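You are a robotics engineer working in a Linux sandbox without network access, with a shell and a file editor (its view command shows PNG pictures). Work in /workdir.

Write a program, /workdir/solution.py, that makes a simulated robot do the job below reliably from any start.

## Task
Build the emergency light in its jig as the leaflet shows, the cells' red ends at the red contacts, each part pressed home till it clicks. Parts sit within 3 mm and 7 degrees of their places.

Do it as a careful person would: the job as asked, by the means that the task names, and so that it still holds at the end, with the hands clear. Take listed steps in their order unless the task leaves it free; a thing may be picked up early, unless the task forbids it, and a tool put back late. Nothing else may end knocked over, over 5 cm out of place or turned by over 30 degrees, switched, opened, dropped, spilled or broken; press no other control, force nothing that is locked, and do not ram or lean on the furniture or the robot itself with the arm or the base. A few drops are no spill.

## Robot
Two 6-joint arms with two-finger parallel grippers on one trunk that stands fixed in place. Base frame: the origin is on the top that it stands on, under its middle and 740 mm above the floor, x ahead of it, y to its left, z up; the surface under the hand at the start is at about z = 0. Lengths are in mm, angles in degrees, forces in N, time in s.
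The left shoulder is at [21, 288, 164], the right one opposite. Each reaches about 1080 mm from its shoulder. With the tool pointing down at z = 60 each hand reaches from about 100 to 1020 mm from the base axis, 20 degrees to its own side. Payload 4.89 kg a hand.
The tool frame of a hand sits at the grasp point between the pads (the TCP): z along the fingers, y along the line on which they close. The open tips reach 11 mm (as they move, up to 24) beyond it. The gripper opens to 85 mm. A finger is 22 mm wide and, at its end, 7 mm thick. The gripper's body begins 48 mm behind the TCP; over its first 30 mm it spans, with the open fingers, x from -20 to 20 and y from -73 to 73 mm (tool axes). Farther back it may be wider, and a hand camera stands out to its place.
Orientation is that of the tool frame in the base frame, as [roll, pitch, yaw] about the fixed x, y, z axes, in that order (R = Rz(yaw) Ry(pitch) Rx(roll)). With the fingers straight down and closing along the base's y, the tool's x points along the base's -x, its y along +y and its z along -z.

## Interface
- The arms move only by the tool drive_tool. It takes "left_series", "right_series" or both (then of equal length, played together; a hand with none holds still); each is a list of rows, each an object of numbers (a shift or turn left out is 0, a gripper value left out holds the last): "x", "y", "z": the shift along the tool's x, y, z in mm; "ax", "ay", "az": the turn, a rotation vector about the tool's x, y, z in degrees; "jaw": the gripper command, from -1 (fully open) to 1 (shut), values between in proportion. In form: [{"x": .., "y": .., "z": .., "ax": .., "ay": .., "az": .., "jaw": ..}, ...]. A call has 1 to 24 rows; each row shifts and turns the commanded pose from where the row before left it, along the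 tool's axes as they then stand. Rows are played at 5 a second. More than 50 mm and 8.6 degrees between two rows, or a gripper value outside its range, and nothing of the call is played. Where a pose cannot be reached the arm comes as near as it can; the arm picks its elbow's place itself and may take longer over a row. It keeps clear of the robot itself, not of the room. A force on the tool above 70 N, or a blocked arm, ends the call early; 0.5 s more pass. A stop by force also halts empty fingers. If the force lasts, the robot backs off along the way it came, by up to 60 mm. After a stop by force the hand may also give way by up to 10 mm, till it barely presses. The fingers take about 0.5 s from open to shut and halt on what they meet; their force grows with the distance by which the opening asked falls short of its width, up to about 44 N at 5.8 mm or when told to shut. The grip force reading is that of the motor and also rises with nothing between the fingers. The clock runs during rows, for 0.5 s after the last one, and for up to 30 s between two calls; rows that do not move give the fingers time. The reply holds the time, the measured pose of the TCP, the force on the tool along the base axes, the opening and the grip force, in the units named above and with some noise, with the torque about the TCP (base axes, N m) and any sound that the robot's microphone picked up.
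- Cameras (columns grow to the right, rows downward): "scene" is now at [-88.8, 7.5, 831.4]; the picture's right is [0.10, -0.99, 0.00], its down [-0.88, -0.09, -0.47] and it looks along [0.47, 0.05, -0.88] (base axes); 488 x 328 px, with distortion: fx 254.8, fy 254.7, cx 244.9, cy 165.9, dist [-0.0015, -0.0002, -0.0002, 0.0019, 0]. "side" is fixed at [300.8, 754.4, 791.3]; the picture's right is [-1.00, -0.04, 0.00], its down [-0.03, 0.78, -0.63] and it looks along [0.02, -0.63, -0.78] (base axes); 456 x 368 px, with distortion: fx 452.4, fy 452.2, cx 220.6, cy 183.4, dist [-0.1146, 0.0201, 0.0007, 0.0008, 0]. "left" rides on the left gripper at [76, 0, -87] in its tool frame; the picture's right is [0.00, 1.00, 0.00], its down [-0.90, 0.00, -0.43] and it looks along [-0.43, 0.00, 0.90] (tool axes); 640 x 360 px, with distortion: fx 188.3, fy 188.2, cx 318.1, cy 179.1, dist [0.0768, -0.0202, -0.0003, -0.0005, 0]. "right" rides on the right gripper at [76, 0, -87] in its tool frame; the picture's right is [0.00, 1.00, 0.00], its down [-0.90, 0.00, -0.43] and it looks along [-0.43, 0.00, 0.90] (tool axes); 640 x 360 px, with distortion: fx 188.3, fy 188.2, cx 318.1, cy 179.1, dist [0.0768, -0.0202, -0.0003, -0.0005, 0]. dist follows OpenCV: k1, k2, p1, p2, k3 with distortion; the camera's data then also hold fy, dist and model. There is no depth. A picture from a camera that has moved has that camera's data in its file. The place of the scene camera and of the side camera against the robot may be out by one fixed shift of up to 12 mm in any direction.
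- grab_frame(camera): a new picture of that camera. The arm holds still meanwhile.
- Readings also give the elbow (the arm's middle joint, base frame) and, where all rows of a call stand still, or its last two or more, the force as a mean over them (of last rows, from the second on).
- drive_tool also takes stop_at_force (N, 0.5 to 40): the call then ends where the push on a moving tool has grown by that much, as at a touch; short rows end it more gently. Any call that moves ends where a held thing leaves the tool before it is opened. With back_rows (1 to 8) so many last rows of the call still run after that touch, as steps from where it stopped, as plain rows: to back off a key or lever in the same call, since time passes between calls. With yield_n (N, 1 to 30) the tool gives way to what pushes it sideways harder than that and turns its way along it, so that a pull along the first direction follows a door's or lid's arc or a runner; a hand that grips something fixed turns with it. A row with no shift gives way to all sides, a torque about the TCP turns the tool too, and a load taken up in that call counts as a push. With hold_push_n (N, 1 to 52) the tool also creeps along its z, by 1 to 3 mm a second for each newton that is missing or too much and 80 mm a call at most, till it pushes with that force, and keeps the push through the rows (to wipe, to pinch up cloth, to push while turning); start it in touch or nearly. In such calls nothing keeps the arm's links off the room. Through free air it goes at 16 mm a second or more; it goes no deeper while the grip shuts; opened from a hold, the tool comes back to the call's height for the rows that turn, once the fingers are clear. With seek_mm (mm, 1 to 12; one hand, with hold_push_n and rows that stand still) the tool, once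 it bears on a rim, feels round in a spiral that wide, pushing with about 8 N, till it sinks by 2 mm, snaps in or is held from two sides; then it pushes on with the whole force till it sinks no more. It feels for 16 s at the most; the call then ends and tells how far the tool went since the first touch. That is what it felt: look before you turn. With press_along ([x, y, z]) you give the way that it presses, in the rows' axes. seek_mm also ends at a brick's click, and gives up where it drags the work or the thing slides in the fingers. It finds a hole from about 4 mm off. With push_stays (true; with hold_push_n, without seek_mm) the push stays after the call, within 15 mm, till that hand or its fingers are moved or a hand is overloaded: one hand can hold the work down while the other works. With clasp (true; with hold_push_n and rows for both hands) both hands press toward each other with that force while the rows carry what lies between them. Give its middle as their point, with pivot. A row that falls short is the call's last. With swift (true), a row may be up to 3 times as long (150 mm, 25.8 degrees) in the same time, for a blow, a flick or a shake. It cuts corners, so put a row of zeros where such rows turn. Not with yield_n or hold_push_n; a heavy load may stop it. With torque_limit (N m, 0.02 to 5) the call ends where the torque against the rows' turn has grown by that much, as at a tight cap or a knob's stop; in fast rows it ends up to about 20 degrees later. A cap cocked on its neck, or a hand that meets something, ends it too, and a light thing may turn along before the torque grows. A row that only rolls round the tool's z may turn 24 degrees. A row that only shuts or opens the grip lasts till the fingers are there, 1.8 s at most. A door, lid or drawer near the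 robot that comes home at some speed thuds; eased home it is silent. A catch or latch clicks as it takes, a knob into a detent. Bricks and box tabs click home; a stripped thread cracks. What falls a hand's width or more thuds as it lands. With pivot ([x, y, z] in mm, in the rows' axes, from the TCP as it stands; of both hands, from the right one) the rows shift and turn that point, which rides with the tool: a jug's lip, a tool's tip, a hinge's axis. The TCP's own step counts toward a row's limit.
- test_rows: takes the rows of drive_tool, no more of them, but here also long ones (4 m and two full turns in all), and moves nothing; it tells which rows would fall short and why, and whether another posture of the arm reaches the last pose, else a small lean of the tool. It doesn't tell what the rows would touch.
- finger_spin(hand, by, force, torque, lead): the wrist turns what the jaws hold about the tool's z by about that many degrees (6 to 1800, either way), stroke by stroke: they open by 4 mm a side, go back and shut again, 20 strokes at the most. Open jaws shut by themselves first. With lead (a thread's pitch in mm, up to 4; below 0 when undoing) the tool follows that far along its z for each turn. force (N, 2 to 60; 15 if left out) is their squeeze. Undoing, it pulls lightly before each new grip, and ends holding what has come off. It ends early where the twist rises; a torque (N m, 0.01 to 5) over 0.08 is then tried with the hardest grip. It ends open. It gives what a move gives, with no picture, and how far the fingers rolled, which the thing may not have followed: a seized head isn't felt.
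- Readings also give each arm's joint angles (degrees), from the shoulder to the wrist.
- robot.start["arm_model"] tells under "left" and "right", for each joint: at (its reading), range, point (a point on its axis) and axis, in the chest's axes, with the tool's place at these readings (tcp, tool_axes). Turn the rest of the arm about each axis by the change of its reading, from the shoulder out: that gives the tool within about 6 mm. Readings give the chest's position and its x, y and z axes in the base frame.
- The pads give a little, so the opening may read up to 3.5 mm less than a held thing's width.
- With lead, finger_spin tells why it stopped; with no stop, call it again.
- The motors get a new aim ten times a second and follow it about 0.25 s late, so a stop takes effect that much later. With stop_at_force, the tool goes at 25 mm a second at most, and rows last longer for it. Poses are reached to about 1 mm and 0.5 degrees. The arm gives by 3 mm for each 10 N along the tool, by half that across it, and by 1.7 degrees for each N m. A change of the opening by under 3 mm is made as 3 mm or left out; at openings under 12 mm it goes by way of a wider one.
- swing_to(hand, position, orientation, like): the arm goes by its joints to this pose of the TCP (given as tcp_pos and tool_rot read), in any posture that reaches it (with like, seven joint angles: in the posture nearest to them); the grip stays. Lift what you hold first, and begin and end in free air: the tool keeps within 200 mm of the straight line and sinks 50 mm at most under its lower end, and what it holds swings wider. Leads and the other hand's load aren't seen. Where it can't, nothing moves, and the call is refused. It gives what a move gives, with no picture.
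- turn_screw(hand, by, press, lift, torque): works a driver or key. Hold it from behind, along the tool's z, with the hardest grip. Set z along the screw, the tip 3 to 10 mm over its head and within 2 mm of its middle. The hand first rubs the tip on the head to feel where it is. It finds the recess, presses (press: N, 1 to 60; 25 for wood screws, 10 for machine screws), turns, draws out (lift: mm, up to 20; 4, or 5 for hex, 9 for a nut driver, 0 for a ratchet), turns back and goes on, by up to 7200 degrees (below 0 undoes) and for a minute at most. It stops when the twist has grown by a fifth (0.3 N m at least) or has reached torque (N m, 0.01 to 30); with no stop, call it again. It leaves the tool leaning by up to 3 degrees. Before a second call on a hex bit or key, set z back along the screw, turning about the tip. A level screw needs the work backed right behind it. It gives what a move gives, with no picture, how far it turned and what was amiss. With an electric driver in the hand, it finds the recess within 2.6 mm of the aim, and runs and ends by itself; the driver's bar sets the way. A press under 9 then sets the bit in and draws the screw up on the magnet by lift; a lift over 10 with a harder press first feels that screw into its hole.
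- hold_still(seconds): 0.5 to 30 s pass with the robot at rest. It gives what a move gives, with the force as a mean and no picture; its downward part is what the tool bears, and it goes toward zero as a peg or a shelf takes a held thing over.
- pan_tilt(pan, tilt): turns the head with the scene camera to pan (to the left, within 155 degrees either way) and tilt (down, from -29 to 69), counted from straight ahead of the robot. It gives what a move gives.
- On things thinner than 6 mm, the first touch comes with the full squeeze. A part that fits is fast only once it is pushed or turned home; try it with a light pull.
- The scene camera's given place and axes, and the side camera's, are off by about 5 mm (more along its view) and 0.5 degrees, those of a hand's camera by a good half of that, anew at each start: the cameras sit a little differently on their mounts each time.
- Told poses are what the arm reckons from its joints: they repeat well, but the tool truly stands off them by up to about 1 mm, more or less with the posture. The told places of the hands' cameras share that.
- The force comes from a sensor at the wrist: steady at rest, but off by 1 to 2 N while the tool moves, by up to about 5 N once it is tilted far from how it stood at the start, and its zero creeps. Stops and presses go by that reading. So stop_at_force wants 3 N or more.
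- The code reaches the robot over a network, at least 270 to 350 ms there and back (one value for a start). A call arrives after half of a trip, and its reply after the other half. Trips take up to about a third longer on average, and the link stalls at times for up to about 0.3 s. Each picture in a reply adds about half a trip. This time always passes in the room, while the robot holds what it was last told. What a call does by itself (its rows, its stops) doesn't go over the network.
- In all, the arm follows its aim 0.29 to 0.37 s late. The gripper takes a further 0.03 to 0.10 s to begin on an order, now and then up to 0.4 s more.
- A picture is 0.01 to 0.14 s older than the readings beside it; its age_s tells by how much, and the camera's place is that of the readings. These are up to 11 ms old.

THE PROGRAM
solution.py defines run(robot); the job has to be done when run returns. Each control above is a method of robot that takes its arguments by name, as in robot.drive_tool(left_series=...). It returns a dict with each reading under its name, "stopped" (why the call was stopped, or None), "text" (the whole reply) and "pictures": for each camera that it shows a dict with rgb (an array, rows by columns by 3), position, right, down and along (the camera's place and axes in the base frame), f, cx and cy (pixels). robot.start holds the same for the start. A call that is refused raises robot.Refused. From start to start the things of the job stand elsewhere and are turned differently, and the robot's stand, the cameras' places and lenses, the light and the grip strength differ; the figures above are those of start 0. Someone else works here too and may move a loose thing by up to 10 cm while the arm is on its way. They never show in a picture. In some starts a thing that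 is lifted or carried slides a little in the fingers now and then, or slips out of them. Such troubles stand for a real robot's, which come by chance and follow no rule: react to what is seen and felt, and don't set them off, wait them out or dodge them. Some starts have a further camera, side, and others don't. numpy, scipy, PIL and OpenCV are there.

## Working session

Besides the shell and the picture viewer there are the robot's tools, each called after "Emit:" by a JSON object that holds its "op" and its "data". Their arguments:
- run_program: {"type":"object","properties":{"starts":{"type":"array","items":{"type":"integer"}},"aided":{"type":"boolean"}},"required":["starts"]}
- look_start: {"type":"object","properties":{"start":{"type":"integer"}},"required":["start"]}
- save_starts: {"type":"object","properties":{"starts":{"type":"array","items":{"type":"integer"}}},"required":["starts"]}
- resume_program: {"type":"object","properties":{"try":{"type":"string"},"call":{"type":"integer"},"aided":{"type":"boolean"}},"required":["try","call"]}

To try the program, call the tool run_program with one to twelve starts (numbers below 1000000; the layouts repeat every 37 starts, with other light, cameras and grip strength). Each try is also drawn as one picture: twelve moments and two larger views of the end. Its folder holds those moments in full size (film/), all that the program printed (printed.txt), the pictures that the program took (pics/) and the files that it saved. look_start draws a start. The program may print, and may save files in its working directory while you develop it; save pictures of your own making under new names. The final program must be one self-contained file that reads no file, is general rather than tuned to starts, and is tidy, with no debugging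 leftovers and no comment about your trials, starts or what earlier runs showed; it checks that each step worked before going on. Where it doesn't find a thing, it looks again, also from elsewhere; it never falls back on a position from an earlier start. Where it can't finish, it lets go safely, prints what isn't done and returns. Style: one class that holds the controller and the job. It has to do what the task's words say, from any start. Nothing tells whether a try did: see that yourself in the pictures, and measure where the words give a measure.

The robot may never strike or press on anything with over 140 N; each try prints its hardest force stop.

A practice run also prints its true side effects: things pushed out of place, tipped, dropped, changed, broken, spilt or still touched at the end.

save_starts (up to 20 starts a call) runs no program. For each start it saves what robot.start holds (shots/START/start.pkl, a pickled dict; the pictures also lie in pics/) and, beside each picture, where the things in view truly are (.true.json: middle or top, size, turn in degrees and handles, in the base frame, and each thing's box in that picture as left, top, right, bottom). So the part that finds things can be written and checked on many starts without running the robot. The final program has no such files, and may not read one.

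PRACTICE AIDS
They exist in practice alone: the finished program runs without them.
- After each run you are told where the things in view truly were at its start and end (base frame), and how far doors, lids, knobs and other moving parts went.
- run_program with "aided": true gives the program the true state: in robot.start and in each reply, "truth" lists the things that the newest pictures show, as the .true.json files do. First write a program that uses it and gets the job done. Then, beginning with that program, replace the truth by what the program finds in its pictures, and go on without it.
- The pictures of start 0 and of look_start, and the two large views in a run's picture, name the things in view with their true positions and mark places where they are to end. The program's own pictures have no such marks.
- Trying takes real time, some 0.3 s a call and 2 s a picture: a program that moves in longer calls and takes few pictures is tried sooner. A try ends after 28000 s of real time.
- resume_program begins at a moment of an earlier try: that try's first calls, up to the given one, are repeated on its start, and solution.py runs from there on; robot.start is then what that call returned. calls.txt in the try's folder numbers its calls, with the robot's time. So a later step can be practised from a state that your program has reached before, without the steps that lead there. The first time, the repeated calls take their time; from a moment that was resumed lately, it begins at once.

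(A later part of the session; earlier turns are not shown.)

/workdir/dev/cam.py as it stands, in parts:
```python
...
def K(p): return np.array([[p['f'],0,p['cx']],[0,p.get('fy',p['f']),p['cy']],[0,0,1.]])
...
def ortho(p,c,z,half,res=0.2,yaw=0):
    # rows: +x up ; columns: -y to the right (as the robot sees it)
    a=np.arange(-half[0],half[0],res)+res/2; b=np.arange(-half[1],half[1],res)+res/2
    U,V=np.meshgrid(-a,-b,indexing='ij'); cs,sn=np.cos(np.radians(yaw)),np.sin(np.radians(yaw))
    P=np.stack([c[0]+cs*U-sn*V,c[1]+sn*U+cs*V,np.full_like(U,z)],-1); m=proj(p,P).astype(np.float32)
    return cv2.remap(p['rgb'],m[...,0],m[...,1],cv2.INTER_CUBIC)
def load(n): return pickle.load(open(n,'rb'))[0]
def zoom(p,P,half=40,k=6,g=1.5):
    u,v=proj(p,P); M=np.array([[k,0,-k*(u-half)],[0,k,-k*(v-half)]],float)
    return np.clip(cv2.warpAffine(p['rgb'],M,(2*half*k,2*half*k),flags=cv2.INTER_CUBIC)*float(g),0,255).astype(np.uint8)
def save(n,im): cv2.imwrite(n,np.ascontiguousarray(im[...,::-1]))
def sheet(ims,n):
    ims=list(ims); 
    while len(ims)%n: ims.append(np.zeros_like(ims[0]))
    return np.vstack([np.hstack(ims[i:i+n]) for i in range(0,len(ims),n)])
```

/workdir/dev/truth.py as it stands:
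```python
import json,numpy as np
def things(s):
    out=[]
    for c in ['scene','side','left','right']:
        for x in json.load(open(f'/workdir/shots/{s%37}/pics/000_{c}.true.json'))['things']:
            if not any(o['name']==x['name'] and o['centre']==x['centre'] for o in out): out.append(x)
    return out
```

Emit:
{"op": "run_program", "data": {"starts": [0]}}

```text
start 0: the program ran to its end; ended at 49 s after 46 calls; force stops 0; side effects: none; picture: runs/006_start0/film.png
truly, at the start (base frame, mm): white led strip middle [248.0, 4.0, 5.0], turned -93.0 degrees; green cell middle [472.0, -248.0, 13.0], turned -100.0 degrees; green cell middle [464.0, -289.0, 13.0], turned -100.0 degrees; green cell middle [319.0, -304.0, 7.0], turned 51.0 degrees; charger board middle [547.0, 290.0, 9.0], turned -92.0 degrees; red fuse middle [389.0, 218.0, 6.0], turned -172.0 degrees; terminal block middle [368.0, 287.0, 9.0], turned -162.0 degrees; cable grommet middle [311.0, 424.0, 6.0], turned -163.0 degrees; cable grommet middle [162.0, 176.0, 6.0], turned -149.0 degrees; opal dome middle [383.0, -272.0, 7.0], turned -133.0 degrees; opal dome middle [244.0, -364.0, 7.0], turned -70.0 degrees; pilot cap middle [176.0, -90.0, 7.0], turned 53.0 degrees; clear cover middle [489.0, 53.0, 17.0], turned -90.0 degrees; emergency light leaflet middle [641.0, 8.0, 133.0], turned -90.0 degrees; cell rest middle [464.0, -289.0, 6.0], turned -100.0 degrees; emergency light housing middle [350.0, 20.0, 21.0], turned -90.0 degrees
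truly, at the end (base frame, mm): white led strip middle [248.0, 4.0, 5.0], turned -93.0 degrees; green cell middle [472.0, -248.0, 13.0], turned -100.0 degrees; green cell middle [464.0, -289.0, 13.0], turned -100.0 degrees; green cell middle [319.0, -304.0, 7.0], turned 51.0 degrees; charger board middle [547.0, 290.0, 9.0], turned -92.0 degrees; red fuse middle [389.0, 218.0, 6.0], turned -172.0 degrees; terminal block middle [368.0, 287.0, 9.0], turned -162.0 degrees; cable grommet middle [311.0, 424.0, 6.0], turned -163.0 degrees; cable grommet middle [162.0, 176.0, 6.0], turned -149.0 degrees; opal dome middle [383.0, -272.0, 7.0], turned -133.0 degrees; opal dome middle [244.0, -364.0, 7.0], turned -70.0 degrees; pilot cap middle [176.0, -90.0, 7.0], turned 53.0 degrees; clear cover middle [489.0, 53.0, 17.0], turned -90.0 degrees; fuse stand middle [345.0, 350.0, 6.0], turned -90.0 degrees; emergency light housing middle [350.0, 20.0, 21.0], turned -90.0 degrees; cell rest middle [464.0, -289.0, 6.0], turned -100.0 degrees
0.0, 178.0] 64.4 [-1.1, 0.6, 0.1] 37.8
jaw0 [400.1, 203.7, 199.8] [180.0, 0.0, 178.0] 42.5 [-0.7, 0.6, 0.0] 39.7
jaw0.5 [400.1, 203.8, 199.8] [180.0, 0.0, 178.0] 21.2 [-1.0, 0.8, 0.3] 41.5
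jaw0.7 [400.1, 203.8, 199.9] [180.0, 0.0, 178.0] 12.4 [-0.9, 0.9, 0.2] 43.3
jaw0.8 [400.1, 203.7, 199.9] [180.0, 0.0, 178.0] 8.8 [-1.2, 0.5, 0.0] 45.4
jaw1 [400.1, 203.8, 199.8] [180.0, 0.0, 178.0] 0.0 [-1.1, 0.7, 0.0] 47.2
clock: 47.2
left_tcp_pos: [400.1, 203.8, 199.8]
left_tool_rot: [180.0, 0.0, 178.0]
left_force: [-1.1, 0.7, 0.0]
left_mean force: [-0.96, 0.7, 0.19]
left_torque: [-0.13, -0.17, 0.0]
left_gripper_width: 0.0
left_grasp_force: 35.4
left_joint angles: [13.0, -11.8, 0.0, 122.4, 110.6, 90.0, 11.0]
left_elbow: [-26.0, 432.8, 579.9]
right_tcp_pos: [643.6, -368.3, 260.7]
right_tool_rot: [-179.8, 0.1, -180.0]
right_force: [0.0, 0.1, 0.0]
right_mean force: [-0.06, 0.07, 0.08]
right_torque: [-0.02, 0.0, 0.01]
right_gripper_width: 85.1
right_grasp_force: 0.1
right_joint angles: [-8.1, 11.7, 0.0, 89.8, 101.5, 90.2, -8.1]
right_elbow: [145.8, -425.2, 579.8]
left joints allow a turn about the tool's z of: [180.0, -160.0]
chest position: [0.1, -0.0, 163.9]
chest axes: [[1.0, 0.0, 0.0], [0.0, 1.0, 0.0], [0.0, 0.0, 1.0]]
head pan, tilt: [6.0, 62.1]
{'stopped': None, 'text': "left hand would fall short: row 1, 2 (row 1: the arm would meet the robot's body; short by 101.0 mm and 0.0 degrees; no clear posture reaches the last pose from here)", 'left hand would fall short': "row 1, 2 (row 1: the arm would meet the robot's body; short by 101.0 mm and 0.0 degrees; no clear posture reaches the last pose from here)", 'pictures': {}}
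{'stopped': None, 'text': 'every row is in reach', 'every row is in reach': '', 'pictures': {}}
{'stopped': None, 'text': 'left hand would fall short: row 2 (row 2: joint 6 at its end (1 is at the shoulder); short by 1.0 mm and 153.0 degrees; another posture of the arm reaches the last pose)', 'left hand would fall short': 'row 2 (row 2: joint 6 at its end (1 is at the shoulder); short by 1.0 mm and 153.0 degrees; another posture of the arm reaches the last pose)', 'pictures': {}}
{'stopped': None, 'text': "left hand would fall short: row 1 (row 1: the arm would meet the robot's body; short by 28.0 mm and 0.0 degrees; no clear posture reaches the last pose from here)", 'left hand would fall short': "row 1 (row 1: the arm would meet the robot's body; short by 28.0 mm and 0.0 degrees; no clear posture reaches the last pose from here)", 'pictures': {}}
```

```bash
cd /workdir/runs/006_start0; head -34 printed.txt; cd ../../dev; python3 - <<'E'
from cam import *
ims=[np.clip(load(f'../runs/006_start0/jaw{j}.pkl')['rgb'][170:,160:480]*2.5,0,255).astype(np.uint8) for j in (-.5,0,.5,.7,.8,1)]
save('/tmp/a.png',cv2.resize(sheet(ims,3),None,fx=2,fy=2,interpolation=cv2.INTER_CUBIC))
E
```

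```text
move left [400 200 200] -> [399.9, 200.6, 199.7] [-179.9, 0.1, 180.0] [0.1, 0.4, 0.0] None t 1.8
zero [399.7, 200.0, 199.8] [-180.0, 0.0, 180.0] 85.1 [0.3, -0.6, -0.4] 3.0
zero [399.7, 200.0, 199.8] [-180.0, 0.0, 180.0] 85.1 [0.1, -0.4, -0.5] 4.1
zero [399.7, 200.0, 199.8] [-180.0, 0.0, 180.0] 85.1 [0.2, -0.5, -0.6] 5.2
x+.3 [399.8, 200.0, 199.8] [-180.0, 0.0, 180.0] 85.1 [0.1, -0.7, -0.3] 6.3
x+.3 [399.8, 200.0, 199.8] [-180.0, 0.0, 180.0] 85.1 [0.1, -0.5, -0.4] 7.5
x+.3 [399.7, 200.0, 199.8] [-180.0, 0.0, 180.0] 85.1 [0.0, -0.5, -0.3] 8.6
x+.3 [398.9, 199.7, 199.6] [-180.0, 0.0, 180.0] 85.1 [0.1, 0.2, 0.2] 9.7
x+.3 [399.0, 199.7, 199.5] [-180.0, 0.0, 180.0] 85.1 [0.2, 0.1, 0.0] 10.8
x-.3 [399.0, 199.7, 199.6] [-180.0, 0.0, 180.0] 85.1 [0.1, -0.2, 0.0] 11.9
x-.3 [399.0, 199.7, 199.6] [-180.0, 0.0, 180.0] 85.1 [0.0, -0.1, -0.2] 13.0
x-.3 [399.6, 200.0, 199.7] [-180.0, 0.0, 180.0] 85.1 [0.0, 0.0, 0.2] 14.1
x-.3 [399.5, 200.0, 199.7] [-180.0, 0.0, 180.0] 85.1 [0.3, -0.1, 0.2] 15.2
y+1 [399.6, 200.8, 199.6] [-180.0, 0.0, 180.0] 85.1 [-0.5, 0.1, -0.2] 16.3
y+1 [399.7, 202.0, 199.9] [-180.0, 0.0, 180.0] 85.1 [-0.4, -0.3, -0.2] 17.5
y+1 [399.5, 202.8, 199.7] [-180.0, 0.0, 180.0] 85.1 [-0.4, -0.8, -0.3] 18.6
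y+1 [399.3, 203.9, 199.8] [-180.0, 0.0, 180.0] 85.1 [-0.5, -0.4, -0.4] 19.7
z+-10 [399.5, 203.8, 190.0] [-180.0, 0.0, 180.0] 85.1 [-1.5, -0.3, 0.5] 20.8
z+-10 [399.2, 203.8, 199.9] [-180.0, 0.0, 180.0] 85.1 [-0.5, 0.2, 0.2] 21.9
z+-10 [399.4, 203.8, 190.3] [-180.0, 0.0, 180.0] 85.1 [-0.7, 0.5, 0.1] 23.1
z+-10 [399.3, 203.7, 200.3] [-180.0, 0.0, 180.0] 85.1 [-0.7, 0.1, 0.1] 24.2
z+-10 still [399.4, 203.9, 190.3] [-180.0, 0.0, 180.0] 85.1 [-0.5, 0.1, 0.0] 25.7
z+-10 still [399.3, 203.9, 199.8] [-180.0, 0.0, 180.0] 85.1 [-0.4, 0.0, -0.4] 27.2
z+-10 still [399.2, 203.8, 190.4] [-180.0, 0.0, 180.0] 85.1 [-0.7, 0.4, -0.3] 28.7
z+-10 still [400.1, 203.8, 200.0] [-180.0, 0.0, 180.0] 85.1 [-0.3, -0.3, 0.1] 30.3
az [400.1, 203.8, 199.9] [180.0, 0.0, 179.5] 85.1 [-0.1, 0.1, 0.2] 31.4
az [400.1, 203.8, 199.9] [180.0, 0.0, 179.0] 85.1 [-0.2, -0.2, 0.4] 32.5
az [400.1, 203.8, 199.9] [-180.0, 0.0, 178.5] 85.1 [-0.4, 0.2, 0.1] 33.6
az [400.1, 203.7, 199.9] [180.0, 0.0, 178.0] 85.1 [-0.9, 0.6, -0.1] 34.7
hold [400.1, 203.8, 199.8] [180.0, 0.0, 178.0] 85.1 [-0.9, 0.5, 0.2] 36.5
jaw-0.5 [400.1, 203.8, 199.8] [180.0, 0.0, 178.0] 64.4 [-1.1, 0.6, 0.1] 37.8
jaw0 [400.1, 203.7, 199.8] [180.0, 0.0, 178.0] 42.5 [-0.7, 0.6, 0.0] 39.7
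jaw0.5 [400.1, 203.8, 199.8] [180.0, 0.0, 178.0] 21.2 [-1.0, 0.8, 0.3] 41.5
jaw0.7 [400.1, 203.8, 199.9] [180.0, 0.0, 178.0] 12.4 [-0.9, 0.9, 0.2] 43.3
```

View /tmp/a.png

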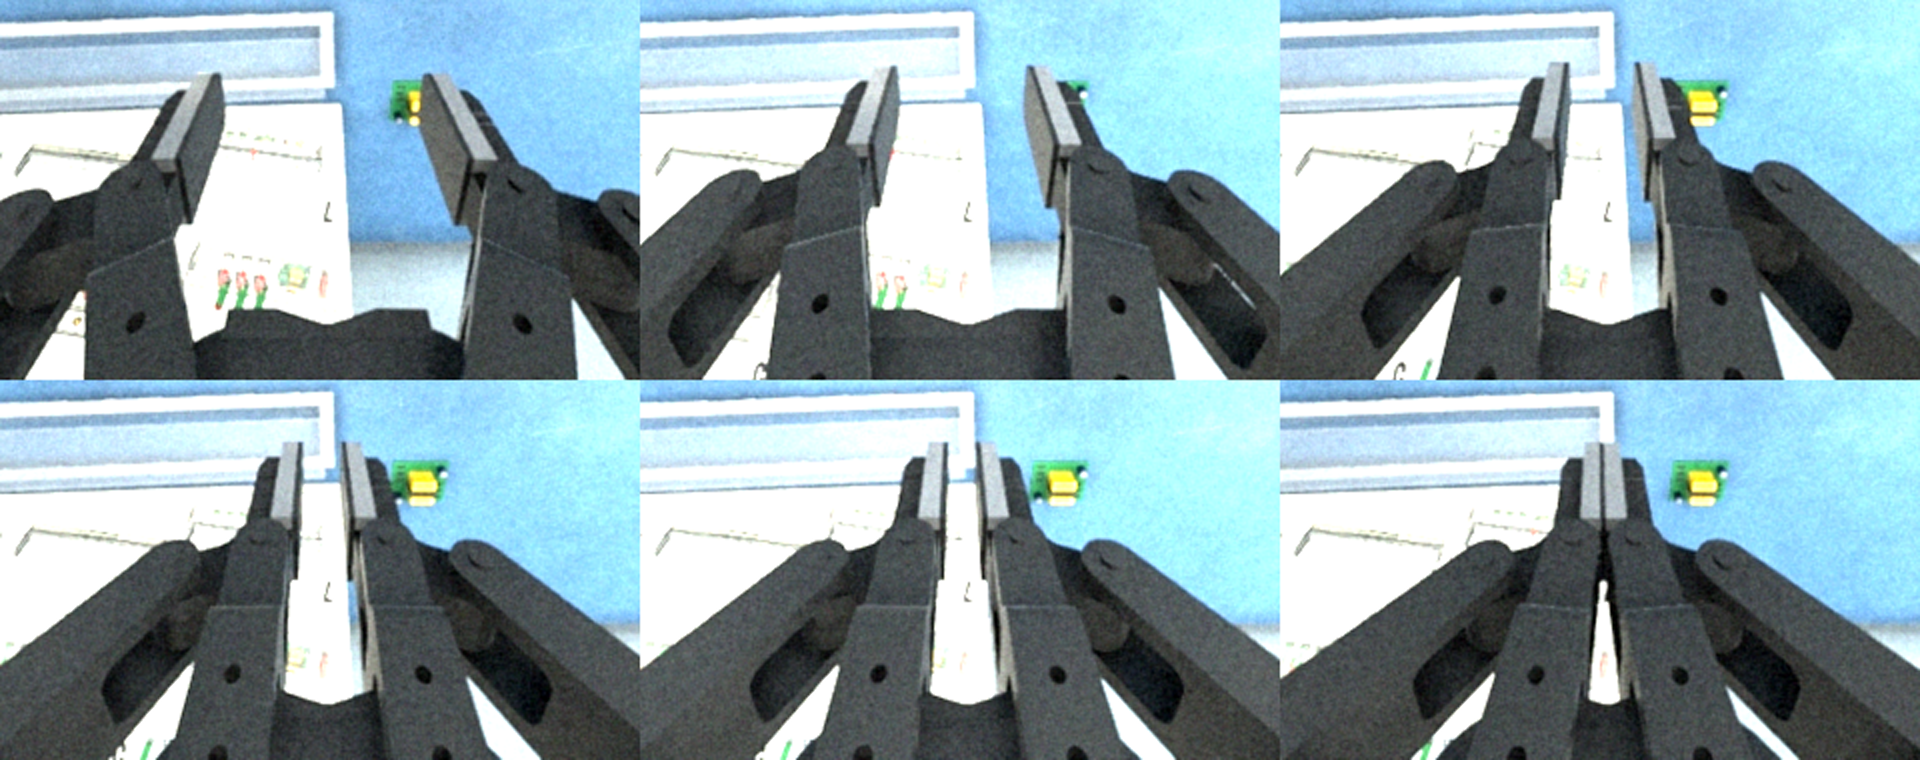

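```bash
cd /workdir; cat > dev/base.py <<'E'
import numpy as np, cv2, pickle
from scipy.spatial.transform import Rotation as Rot
CAM = np.array([76., 0, -87]); ALONG = np.array([-.43, 0, .903])
def rot_of(rpy): return Rot.from_euler('xyz', rpy, degrees=True).as_matrix()
def rx(a): return Rot.from_euler('x', a, degrees=True).as_matrix()
def ry(a): return Rot.from_euler('y', a, degrees=True).as_matrix()
def rz(a): return Rot.from_euler('z', a, degrees=True).as_matrix()
def down(yaw=0., pitch=0.): return rz(yaw) @ ry(-pitch) @ np.diag([-1., 1., -1.])
def reach(w): return 24 - 57.15 * (1 - np.sqrt(1 - (w / 114.3 - .087) ** 2))
def jaw(w): return float(np.clip(1 - w / 42.5, -1, 1))
class B:
    def __init__(s, robot):
        s.r = robot; s.last = robot.start
        s.cmd = {h: s.pose(h) for h in ('left', 'right')}
    def pose(s, h): return np.array(s.last[h + '_tcp_pos'], float), rot_of(s.last[h + '_tool_rot'])
    def rows(s, p0, R0, p1, R1, step=45., turn=8.):
        rv = Rot.from_matrix(R0.T @ R1).as_rotvec(degrees=True)
        n = max(1, int(np.ceil(np.linalg.norm(p1 - p0) / step)), int(np.ceil(np.linalg.norm(rv) / turn)))
        out = []; R = R0.copy(); dR = Rot.from_rotvec(rv / n, degrees=True).as_matrix()
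        for i in range(n):
            d = R.T @ (p1 - p0) / n
            out.append(dict(x=d[0], y=d[1], z=d[2], ax=rv[0] / n, ay=rv[1] / n, az=rv[2] / n)); R = R @ dR
        return [{k: float(v) for k, v in r.items()} for r in out]
    def log(s, tag, h):
        r = s.last
        extra = [l for l in r['text'].split('\n') if not l.startswith(('left_', 'right_', 'chest', 'head', 'clock', 'left joints', 'right joints'))]
        print(tag, h[0], r[h + '_tcp_pos'], r[h + '_tool_rot'], 'F', r[h + '_force'], 'w', r[h + '_gripper_width'], r[h + '_grasp_force'], 't', r['clock'], *extra)
    def drive(s, h, rows, **k):
        s.last = s.r.drive_tool(**{h + '_series': rows}, **k); return s.last
    def sync(s, h): s.cmd[h] = s.pose(h)
    def move(s, h, p, R=None, w=None, step=45., turn=8., settle=0, quiet=True, **k):
        p0, R0 = s.cmd[h]; R = R0 if R is None else R; p = np.array(p, float)
        rows = s.rows(p0, R0, p, R, step, turn) + [{'x': 0.}] * settle
        if w is not None: rows[0]['jaw'] = jaw(w)
        for i in range(0, len(rows), 24):
            s.drive(h, rows[i:i + 24], **k)
            if s.last['stopped']: break
        s.cmd[h] = (p, R)
        off = np.linalg.norm(s.pose(h)[0] - p)
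        if s.last['stopped'] or off > 4: s.sync(h)
        if not quiet or s.last['stopped'] or off > 4: s.log(f'move {np.round(p, 1)} ->', h)
    def up(s, h, z, **k): p = s.cmd[h][0]; s.move(h, [p[0], p[1], z], **k)
    def grip(s, h, w): s.drive(h, [dict(jaw=jaw(w))]); s.log(f'grip {w}', h)
    def grab(s, cam, name):
        r = s.r.grab_frame(camera=cam); p = r['pictures'][cam]
        pickle.dump((p, r.get('truth'), {h: s.pose(h) for h in ('left', 'right')}, {h: s.last[h + '_gripper_width'] for h in ('left', 'right')}), open(name + '.pkl', 'wb')); return p
    def thing(s, name, i=0):
        t = [t for t in s.r.start['truth'] if name in t['name']][i]; return np.array(t['centre'], float), t['yaw']
E
cat dev/base.py > solution.py; cat >> solution.py <<'E'

def run(robot):
    b = B(robot)
    print(type(robot.start['truth']))
    def pick(h, c, yaw, w, tip=2., z=None):
        b.up(h, 150); b.move(h, [c[0], c[1], 150], down(yaw), w=min(85, w + 16))
        b.move(h, [c[0], c[1], tip + reach(w)], settle=2); b.grip(h, 0); b.up(h, 150)
    def put(h, c, yaw, w, tip=2.):
        b.move(h, [c[0], c[1], 200], down(yaw)); b.move(h, [c[0], c[1], tip + reach(w) + .3]); b.grip(h, min(85, w + 16)); b.up(h, 150)
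    def view(h, t, yaw, pitch, dist, name, upv=22):
        R = down(yaw, pitch); b.move(h, np.array(t) - R @ (CAM + ry(upv) @ ALONG * dist), R, settle=2); b.grab(h, name)
    b.move('left', [400, 200, 300], down(0)); b.move('right', [400, -300, 300], down(0))
    S = np.array([330., 0, 220]); T = S - [0, 0, 24]
    b.move('left', S, down(0), w=12)
    view('right', T, 90, 86, 190, 'fing0'); b.move('left', S, down(-90), settle=2); b.grab('right', 'fing1')
    b.move('left', S, down(-90), w=50, settle=4); b.grab('right', 'fing2')
    b.move('left', S, down(0))
    b.move('right', b.cmd['right'][0] - [0, 100, 0])
    # grommet: fingers on its two narrow sides, top edge free
    for k, (c, yaw) in enumerate([([311, 424], 17), ([162, 176], -59)]):
        pick('left', c, yaw, 20, tip=7)
        b.grab('left', f'g{k}_hand')
        b.move('left', S + [0, 0, 0], down(0))
        for j, y in enumerate([0, -90, 90]):
            b.move('left', S, down(y)); view('right', T - [0, 0, 20], 90, 86, 150, f'g{k}_{j}', 22)
        b.move('left', S, down(0))
        b.move('right', b.cmd['right'][0] - [0, 100, 0])
        put('left', c, yaw, 20, tip=7)
E
sed -i 's/view(.right., T - \[0, 0, 20\], 90, 86, 150/view("right", T, 90, 86, 175/' solution.py
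```

```text
(no output)
```

Emit:
{"op": "run_program", "data": {"starts": [0], "aided": true}}

```text
start 0: the program ran to its end; ended at 104 s after 55 calls; force stops 0; side effects: none; picture: runs/007_start0/film.png
truly, at the start (base frame, mm): white led strip middle [248.0, 4.0, 5.0], turned -93.0 degrees; green cell middle [472.0, -248.0, 13.0], turned -100.0 degrees; green cell middle [464.0, -289.0, 13.0], turned -100.0 degrees; green cell middle [319.0, -304.0, 7.0], turned 51.0 degrees; charger board middle [547.0, 290.0, 9.0], turned -92.0 degrees; red fuse middle [389.0, 218.0, 6.0], turned -172.0 degrees; terminal block middle [368.0, 287.0, 9.0], turned -162.0 degrees; cable grommet middle [311.0, 424.0, 6.0], turned -163.0 degrees; cable grommet middle [162.0, 176.0, 6.0], turned -149.0 degrees; opal dome middle [383.0, -272.0, 7.0], turned -133.0 degrees; opal dome middle [244.0, -364.0, 7.0], turned -70.0 degrees; pilot cap middle [176.0, -90.0, 7.0], turned 53.0 degrees; clear cover middle [489.0, 53.0, 17.0], turned -90.0 degrees; emergency light leaflet middle [641.0, 8.0, 133.0], turned -90.0 degrees; cell rest middle [464.0, -289.0, 6.0], turned -100.0 degrees; emergency light housing middle [350.0, 20.0, 21.0], turned -90.0 degrees
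truly, at the end (base frame, mm): white led strip middle [248.0, 4.0, 5.0], turned -93.0 degrees; green cell middle [472.0, -248.0, 13.0], turned -100.0 degrees; green cell middle [464.0, -289.0, 13.0], turned -100.0 degrees; green cell middle [319.0, -304.0, 7.0], turned 51.0 degrees; charger board middle [547.0, 290.0, 9.0], turned -92.0 degrees; red fuse middle [389.0, 218.0, 6.0], turned -172.0 degrees; terminal block middle [368.0, 287.0, 9.0], turned -162.0 degrees; cable grommet middle [310.0, 424.0, 6.0], turned -163.0 degrees; cable grommet middle [161.0, 175.0, 6.0], turned -149.0 degrees; opal dome middle [383.0, -272.0, 7.0], turned -133.0 degrees; opal dome middle [244.0, -364.0, 7.0], turned -70.0 degrees; pilot cap middle [176.0, -90.0, 7.0], turned 53.0 degrees; clear cover middle [489.0, 53.0, 17.0], turned -90.0 degrees; emergency light housing middle [350.0, 20.0, 21.0], turned -90.0 degrees; fuse stand middle [345.0, 350.0, 6.0], turned -90.0 degrees; cell rest middle [464.0, -289.0, 6.0], turned -100.0 degrees
<class 'list'>
grip 0 l [310.6, 424.1, 31.3] [179.9, -0.1, -163.0] F [-1.0, 0.0, 0.6] w 20.0 43.8 t 29.9 the right forearm leant on something, up to 18 N hardest press of base, trunk or arm so far: 32 N
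grip 36 l [310.0, 423.5, 31.4] [179.9, 0.1, -162.9] F [0.6, 0.2, 0.1] w 35.6 0.1 t 62.0 hardest press of base, trunk or arm so far: 32 N
grip 0 l [161.0, 175.8, 31.2] [180.0, 0.1, 121.1] F [-0.8, 0.3, 0.7] w 18.7 43.7 t 70.7 hardest press of base, trunk or arm so far: 32 N
grip 36 l [161.0, 176.0, 32.6] [-179.9, 0.0, 121.2] F [-0.5, -0.1, 0.9] w 36.4 0.0 t 102.0 hardest press of base, trunk or arm so far: 32 N
```

```bash
cd /workdir/dev; python3 - <<'E'
from cam import *
d='../runs/007_start0/'
T=np.array([330,0,196])
ims=[zoom(load(d+f'fing{k}.pkl'),T+[0,0,35],64,5,2) for k in range(3)]
ims2=[zoom(load(d+f'g{k}_{j}.pkl'),T,20,8,2.5) for k in range(2) for j in range(3)]
save('/tmp/a.png',np.vstack([np.hstack(ims),np.hstack(ims2)]))
print(load(d+'g0_0.pkl')['position'],load(d+'fing0.pkl')['position'])
E
```

```text
[ 329.7 -175.5  198.6] [ 329.9 -190.5  198.8]
```

View /tmp/a.png

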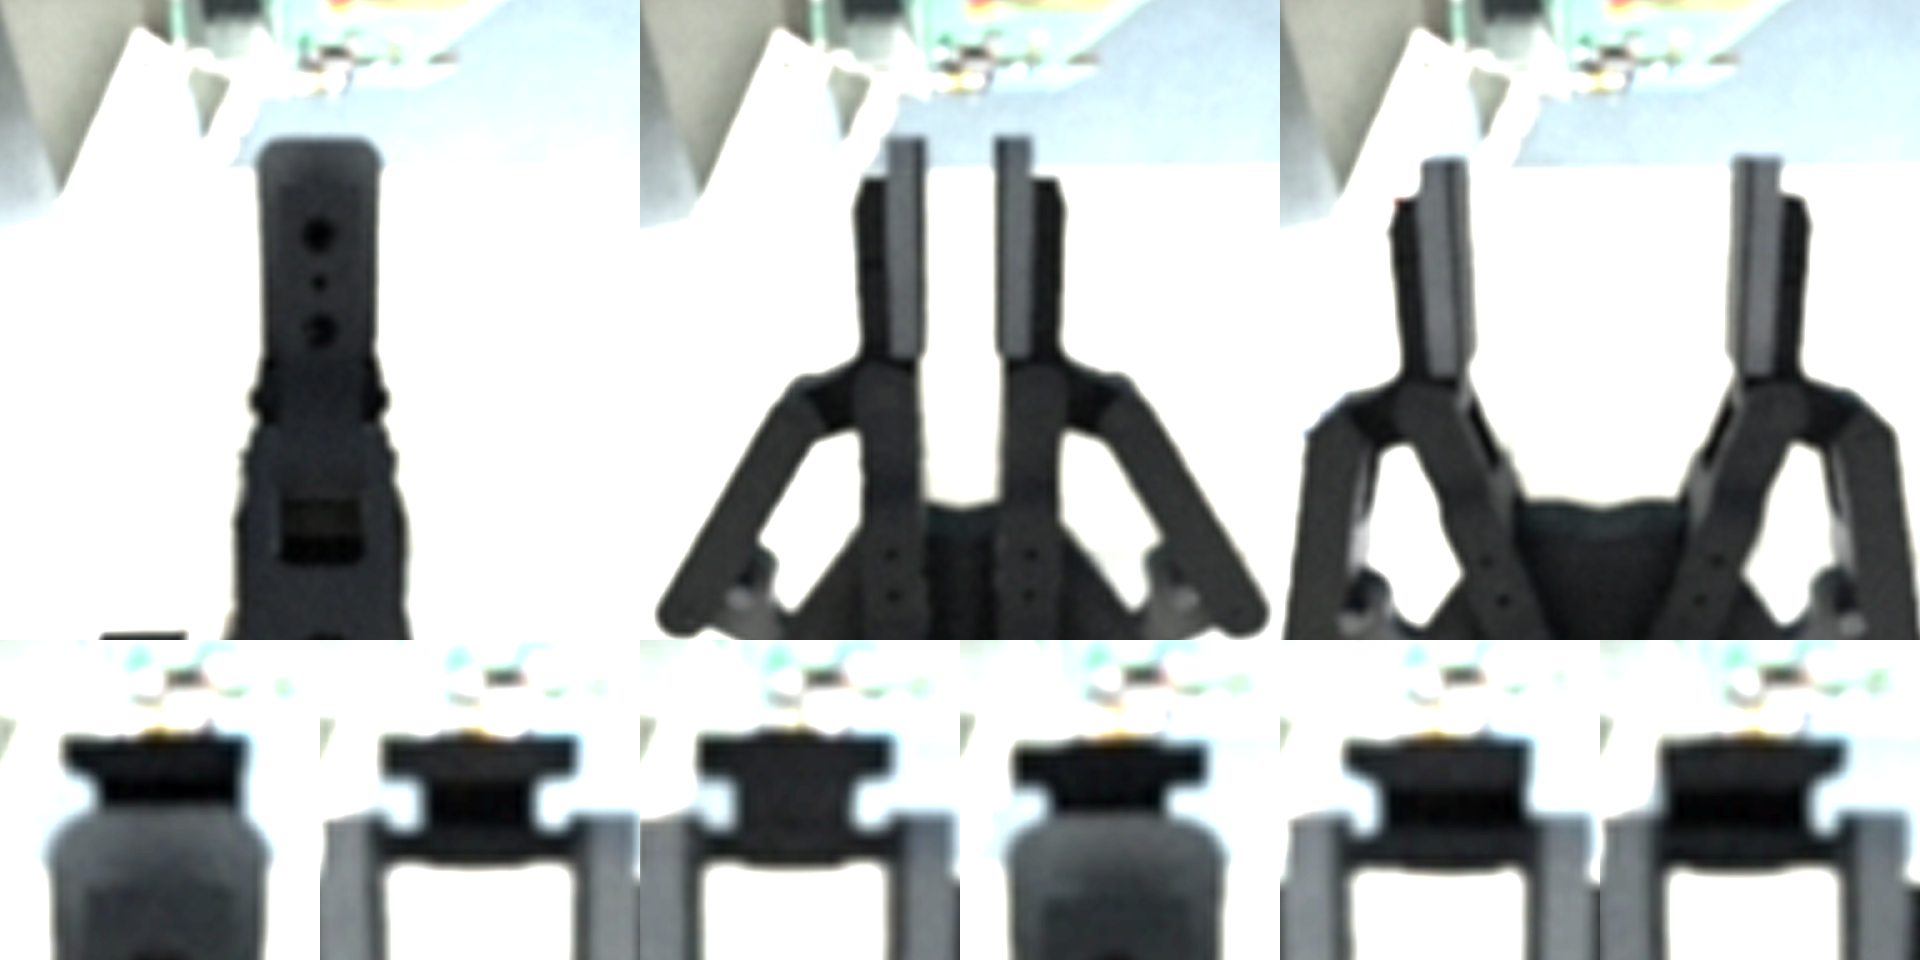

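View /workdir/runs/007_start0/film.png

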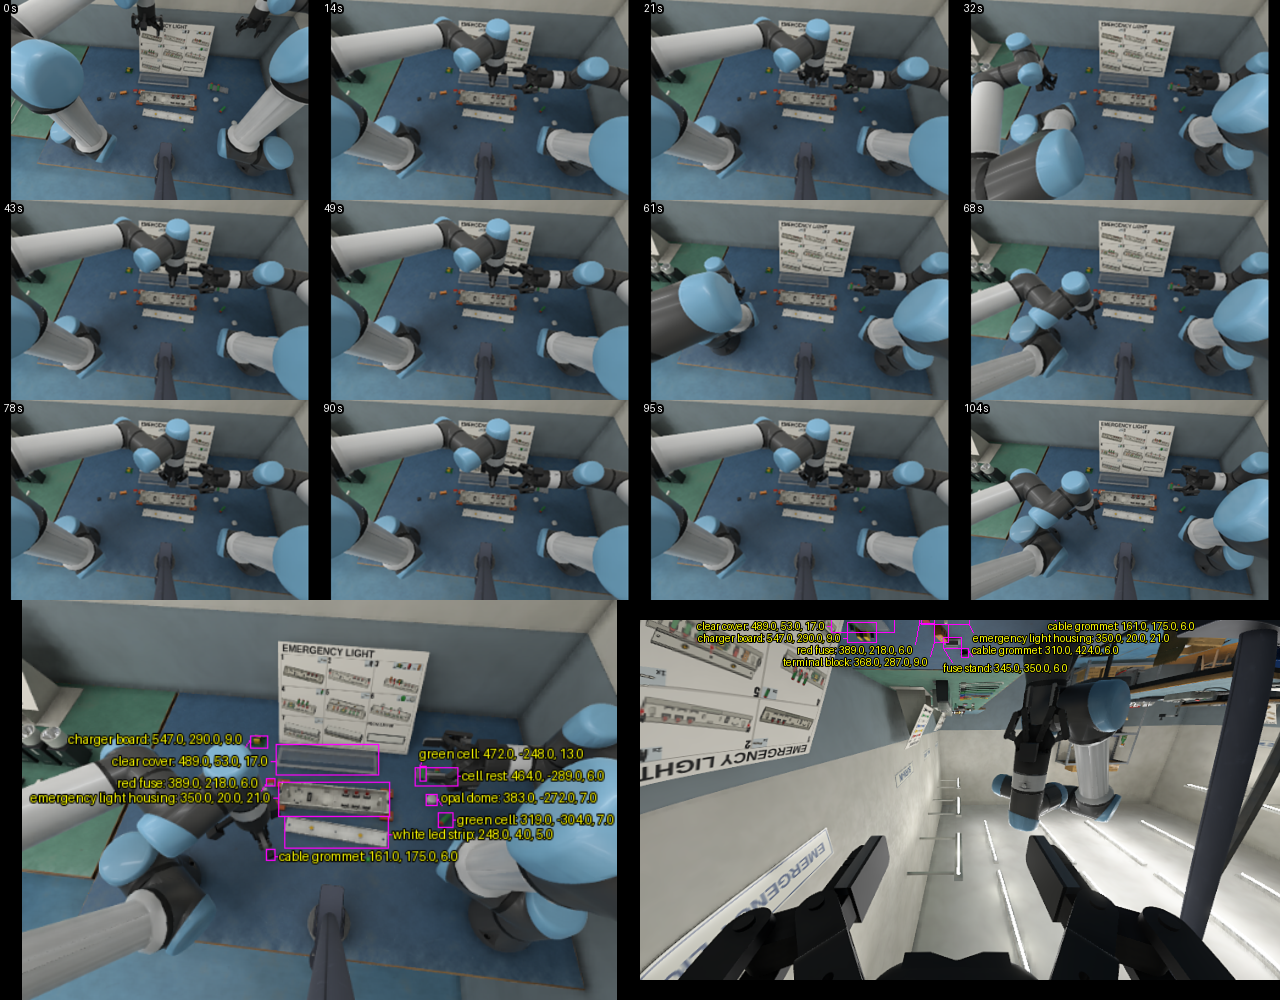

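```bash
cd /workdir/dev; cat > kin.py <<'E'
import numpy as np
from scipy.spatial.transform import Rotation as Rot
def skew(a): return np.array([[0,-a[2],a[1]],[a[2],0,-a[0]],[-a[1],a[0],0]])
class Arm:
    def __init__(s,start,h):
        m=start['arm_model'][h]; k=[0,1,3,4,5,6]; c=np.array(start['chest position'])
        s.at=np.array(m['at'])[k]; s.range=np.array(m['range'])[k]; s.pt=np.array(m['point'])[k]+c
        s.ax=np.array(m['axis'])[k]; s.ax/=np.linalg.norm(s.ax,axis=1)[:,None]; s.tcp=np.array(m['tcp'])+c; s.R=np.array(m['tool_axes']).T
        s.K=[skew(a) for a in s.ax]
    def fk(s,q):
        R=np.eye(3); t=np.zeros(3); P=[];A=[]
        for i,a in enumerate(np.radians(q-s.at)):
            P.append(R@s.pt[i]+t); A.append(R@s.ax[i]); K=s.K[i]
            J=np.eye(3)+np.sin(a)*K+(1-np.cos(a))*K@K
            t=t+R@(s.pt[i]-J@s.pt[i]); R=R@J
        return R@s.tcp+t,R@s.R,np.array(P),np.array(A)
    def ik(s,p,R,q):
        q=np.array(q,float)
        for _ in range(40):
            p1,R1,P,A=s.fk(q); e=np.r_[p-p1,200*Rot.from_matrix(R@R1.T).as_rotvec()]
            if np.linalg.norm(e)<.3: return q
            J=np.vstack([np.cross(A,p1-P).T,200*A.T]); d=np.linalg.solve(J.T@J+4*np.eye(6),J.T@e)
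            q+=np.degrees(d*min(1,.3/abs(d).max()))
        return None
E
python3 - <<'E'
from cam import *; from kin import *; from base import down
from truth import things
S=pickle.load(open('../shots/0/start.pkl','rb'))
for h in ('left','right'):
    a=Arm(S,h); print(h,a.fk(a.at)[:2])
L=Arm(S,'left'); print(L.ik(np.array([400,200,200.]),down(0),L.at))
R=Arm(S,'right'); q=R.at
from base import CAM,ALONG,ry
Rr=down(90,86); p=np.array([330,0,196])-Rr@(CAM+ry(22)@ALONG*190)-[0,100,0]
for f in np.linspace(0,1,10): q=R.ik(np.array([400,-300,300])*(1-f)+p*f,down(90*f,86*f),q)
print(p,q,R.fk(q)[2])
# bird's-eye mosaics from the start pictures
ims=[]
for s in (2,12):
    S=pickle.load(open(f'../shots/{s}/start.pkl','rb'))
    from tri import grid
    im=ortho(S['pictures']['scene'],(300,0),0,(560,900),2.).copy()
    for x in range(-200,900,100): im[int((860-x)/2),::5]=(255,0,255); cv2.putText(im,str(x),(0,int((860-x)/2)),0,.4,(255,255,0))
    for y in range(-800,900,100): im[::5,int((900-y)/2)]=(255,0,255); cv2.putText(im,str(y),(int((900-y)/2),10),0,.4,(255,255,0))
    ims.append(im)
save('/tmp/a.png',np.hstack(ims))
E
```

```text
left (array([543.8, 139.2, 305.4]), array([[-1.e+00, -4.e-04,  0.e+00],
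       [-4.e-04,  1.e+00, -3.e-04],
       [ 0.e+00, -3.e-04, -1.e+00]]))
right (array([ 643.8, -368.1,  260.7]), array([[-1.0e+00, -5.0e-04,  1.2e-03],
       [-5.0e-04,  1.0e+00, -3.5e-03],
       [-1.2e-03, -3.5e-03, -1.0e+00]]))
[ 13.59026051 -11.5043046  122.17605961 110.66706216  89.99655358
  13.58737517]
[ 330.         -197.93145284  267.52591868] [ -33.7787154   -16.63096049  135.21986804   35.77366495   33.98495821
 -174.03846235] [[  60.1        -420.          163.9       ]
 [ 136.76608532 -305.30753572  163.9       ]
 [ -37.15953078 -346.49577279  571.10631036]
 [ 248.98223873 -537.91865724  383.52329659]
 [ 319.5663627  -432.39514591  383.52266146]
 [ 330.02421832 -339.61676541  277.37114066]]
```

View /tmp/a.png

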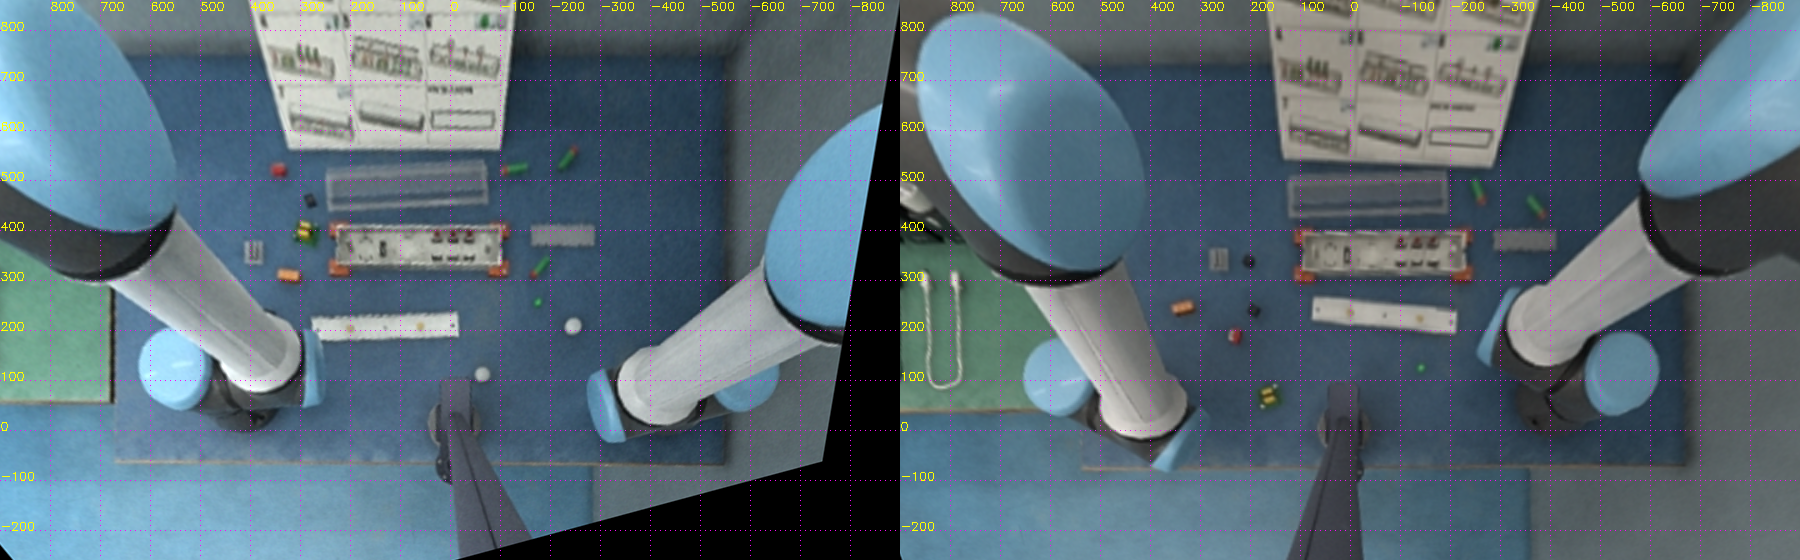

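```bash
cd /workdir; cat > dev/aid1.py <<'E'

class A(B):
    H = np.array([350., 20, 0])
    def goto(s, h, p, R, w=None, z=130):
        if s.cmd[h][0][2] < z - 1: s.up(h, z)
        s.move(h, [p[0], p[1], max(z, p[2])], R, w=w); s.move(h, p, R, settle=2)
    def park(s, h): s.up(h, 200); s.move(h, [400, 330 if h == 'left' else -280, 220], down(0))
    def pick(s, h, c, R, w, tip, ox=0., open_=16):
        p = np.array([c[0], c[1], tip]) - R @ [ox, 0, reach(w)]
        s.goto(h, p, R, w=min(85, w + open_)); s.grip(h, 0); s.up(h, 130)
    def press(s, h, R, p, name, force=40, seek=None):
        s.goto(h, np.array(p) + [0, 0, 22], R); s.grab(h, name + '_hover')
        s.move(h, np.array(p) - [0, 0, 1], R, step=3, stop_at_force=4.); s.log(f'{name} touch (seat {np.round(p,1)})', h); s.sync(h)
        for f in (10, 20, 30, 45):
            s.drive(h, [{'x': 0.}] * 6, hold_push_n=f); s.log(f'   push {f}', h)
        s.sync(h)
    def release(s, h, w, name):
        s.grip(h, w); s.up(h, 100); s.grab(h, name + '_done')
    def handover(s, top, zc, depth, thick, name):
        # top, zc: the part's top face along the giver's x, its middle along the giver's z
        P = np.array([250., 30, 130]); Rg = down(90, -45)
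        s.move('left', P - Rg @ [top, 0, zc], Rg, settle=2)
        z = -Rg[:, 0]; y = -Rg[:, 2]; Rr = np.c_[np.cross(y, z), y, z]
        p = P + z * (depth - 24)
        s.move('right', p - z * 45, Rr, w=thick + 12, settle=2); s.grab('right', name + '_ho_r'); s.grab('left', name + '_ho_l')
        s.move('right', p, Rr, settle=2); s.log('at', 'right'); s.grab('left', name + '_ho_l2'); s.grab('scene', name + '_ho_s')
        s.grip('right', 0); s.log('left now', 'left'); s.grip('left', 45)
        s.move('left', s.cmd['left'][0] - Rg[:, 2] * 60); s.park('left')

def run(robot):
    b = A(robot); H = b.H
    b.park('left'); b.park('right')
    for i, (c, top, Y) in enumerate([([311, 424], -163, 158.75), ([162, 176], -149, -158.75)]):
        b.pick('left', c, down(top + 180), 20, 1.5, 10.5); b.grab('left', f'g{i}_hand')
        b.handover(20, reach(20) + 1.5 - 6, 7, 12, f'g{i}')
        b.press('right', down(0), H + [0, Y, 42], f'g{i}'); b.release('right', 17, f'g{i}'); b.park('right')
    b.pick('left', [389, 218], down(-172 + 180), 26, 1.5, -7, 10); b.grab('left', 'f_hand')
E
cat dev/base.py dev/aid1.py > solution.py
```

```text
(no output)
```

Emit:
{"op": "run_program", "data": {"starts": [0], "aided": true}}

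```text
start 0: the program ran to its end; ended at 111 s after 69 calls; force stops 1, the hardest at 76 N; side effects: none; picture: runs/008_start0/film.png
truly, at the start (base frame, mm): white led strip middle [248.0, 4.0, 5.0], turned -93.0 degrees; green cell middle [472.0, -248.0, 13.0], turned -100.0 degrees; green cell middle [464.0, -289.0, 13.0], turned -100.0 degrees; green cell middle [319.0, -304.0, 7.0], turned 51.0 degrees; charger board middle [547.0, 290.0, 9.0], turned -92.0 degrees; red fuse middle [389.0, 218.0, 6.0], turned -172.0 degrees; terminal block middle [368.0, 287.0, 9.0], turned -162.0 degrees; cable grommet middle [311.0, 424.0, 6.0], turned -163.0 degrees; cable grommet middle [162.0, 176.0, 6.0], turned -149.0 degrees; opal dome middle [383.0, -272.0, 7.0], turned -133.0 degrees; opal dome middle [244.0, -364.0, 7.0], turned -70.0 degrees; pilot cap middle [176.0, -90.0, 7.0], turned 53.0 degrees; clear cover middle [489.0, 53.0, 17.0], turned -90.0 degrees; emergency light leaflet middle [641.0, 8.0, 133.0], turned -90.0 degrees; cell rest middle [464.0, -289.0, 6.0], turned -100.0 degrees; emergency light housing middle [350.0, 20.0, 21.0], turned -90.0 degrees
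truly, at the end (base frame, mm): white led strip middle [248.0, 4.0, 5.0], turned -93.0 degrees; green cell middle [472.0, -248.0, 13.0], turned -100.0 degrees; green cell middle [464.0, -289.0, 13.0], turned -100.0 degrees; green cell middle [319.0, -304.0, 7.0], turned 51.0 degrees; charger board middle [547.0, 290.0, 9.0], turned -92.0 degrees; red fuse middle [392.0, 212.0, 6.0], turned -172.0 degrees; terminal block middle [368.0, 287.0, 9.0], turned -162.0 degrees; cable grommet middle [382.0, 444.0, 6.0], turned -160.0 degrees; cable grommet middle [351.0, -139.0, 16.0], turned 91.0 degrees; opal dome middle [383.0, -272.0, 7.0], turned -133.0 degrees; opal dome middle [244.0, -364.0, 7.0], turned -70.0 degrees; pilot cap middle [176.0, -90.0, 7.0], turned 53.0 degrees; clear cover middle [489.0, 53.0, 17.0], turned -90.0 degrees; fuse stand middle [345.0, 350.0, 6.0], turned -90.0 degrees; cell rest middle [464.0, -289.0, 6.0], turned -100.0 degrees; emergency light housing middle [350.0, 20.0, 21.0], turned -90.0 degrees
0.0 34.1 t 41.4
   push 20 r [350.2, 178.5, 47.7] [-179.9, -0.1, 180.0] F [-4.1, -5.2, 21.0] w 0.0 33.9 t 43.5
   push 30 r [350.3, 178.6, 47.6] [180.0, 0.0, -180.0] F [-5.5, -7.5, 30.3] w 0.0 33.7 t 45.5
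   push 45 r [350.4, 178.7, 47.6] [180.0, 0.0, -180.0] F [-8.4, -11.5, 46.1] w 0.0 33.9 t 47.7
grip 17 r [350.1, 179.6, 48.3] [180.0, -0.1, -179.9] F [0.0, 2.5, 1.4] w 16.7 0.0 t 49.9
move [350.4 178.7 100. ] -> r [349.9, 178.1, 79.9] [180.0, -0.1, -179.9] F [-0.3, 0.2, -0.6] w 16.7 0.0 t 51.2
grip 0 l [171.0, 180.6, 24.6] [179.9, 0.3, -148.9] F [-0.6, 0.2, -0.1] w 20.0 43.4 t 62.0
at r [249.8, 18.7, 141.2] [135.1, 0.2, 179.8] F [-1.5, 0.0, -0.5] w 23.9 0.0 t 72.6
grip 0 r [249.7, 18.5, 141.3] [135.2, 0.3, 179.9] F [-1.7, -1.6, 0.0] w 12.4 44.0 t 74.9
left now l [250.7, 57.5, 128.5] [-180.0, -44.8, -90.1] F [-0.3, 3.8, -2.2] w 20.0 43.5 t 74.9
grip 45 l [250.7, 57.5, 128.5] [-180.0, -44.8, -90.1] F [-0.5, 1.9, -2.2] w 44.8 0.1 t 76.2
move [ 350.  -138.8   41. ] -> r [349.7, -138.8, 46.8] [179.8, 0.0, -180.0] F [0.2, -0.8, 0.3] w 12.4 43.4 t 89.0 stopped in row 8 (right hand): the force on the tool changed by as much as was asked; the commanded pose now lies on the row's line, as far along as the tool got
g1 touch (seat [ 350.  -138.8   42. ]) r [349.7, -138.8, 46.8] [179.8, 0.0, -180.0] F [0.2, -0.8, 0.3] w 12.4 43.4 t 89.0 stopped in row 8 (right hand): the force on the tool changed by as much as was asked; the commanded pose now lies on the row's line, as far along as the tool got
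   push 10 r [349.8, -138.9, 46.7] [179.7, 0.0, -179.9] F [-2.1, -6.0, 8.9] w 12.4 43.8 t 91.0
   push 20 r [349.9, -139.0, 46.5] [179.4, 0.0, -179.9] F [-4.8, -7.7, 20.7] w 12.4 43.7 t 93.2
   push 30 r [349.9, -139.2, 46.0] [179.1, 0.0, -179.9] F [-7.0, -9.8, 29.0] w 12.4 43.4 t 95.3
   push 45 r [350.0, -139.4, 45.6] [178.7, 0.1, -179.9] F [-10.5, -13.2, 43.0] w 12.4 44.1 t 97.4
grip 17 r [350.0, -141.6, 45.7] [178.4, 0.0, -179.9] F [-1.0, -9.9, 1.8] w 16.0 0.0 t 99.2
move [ 350.  -139.4  100. ] -> r [349.5, -137.0, 84.9] [-179.9, 0.1, 180.0] F [0.3, 0.1, -0.5] w 17.3 0.1 t 100.6
move [382.1 217.   24.9] -> l [382.6, 214.6, 33.4] [-178.9, 0.0, -171.8] F [-7.1, -7.4, 26.3] w 38.0 6.9 t 108.0
grip 0 l [383.5, 216.1, 35.7] [-179.1, 0.1, -172.0] F [-0.5, -0.2, 2.4] w 0.0 35.1 t 109.1 stops so far: 1, the hardest at 76 N stopped in row 1 (left hand): the force on the tool passed its limit at 76 N (the readings are from after the stop); the commanded pose is now the measured one
```

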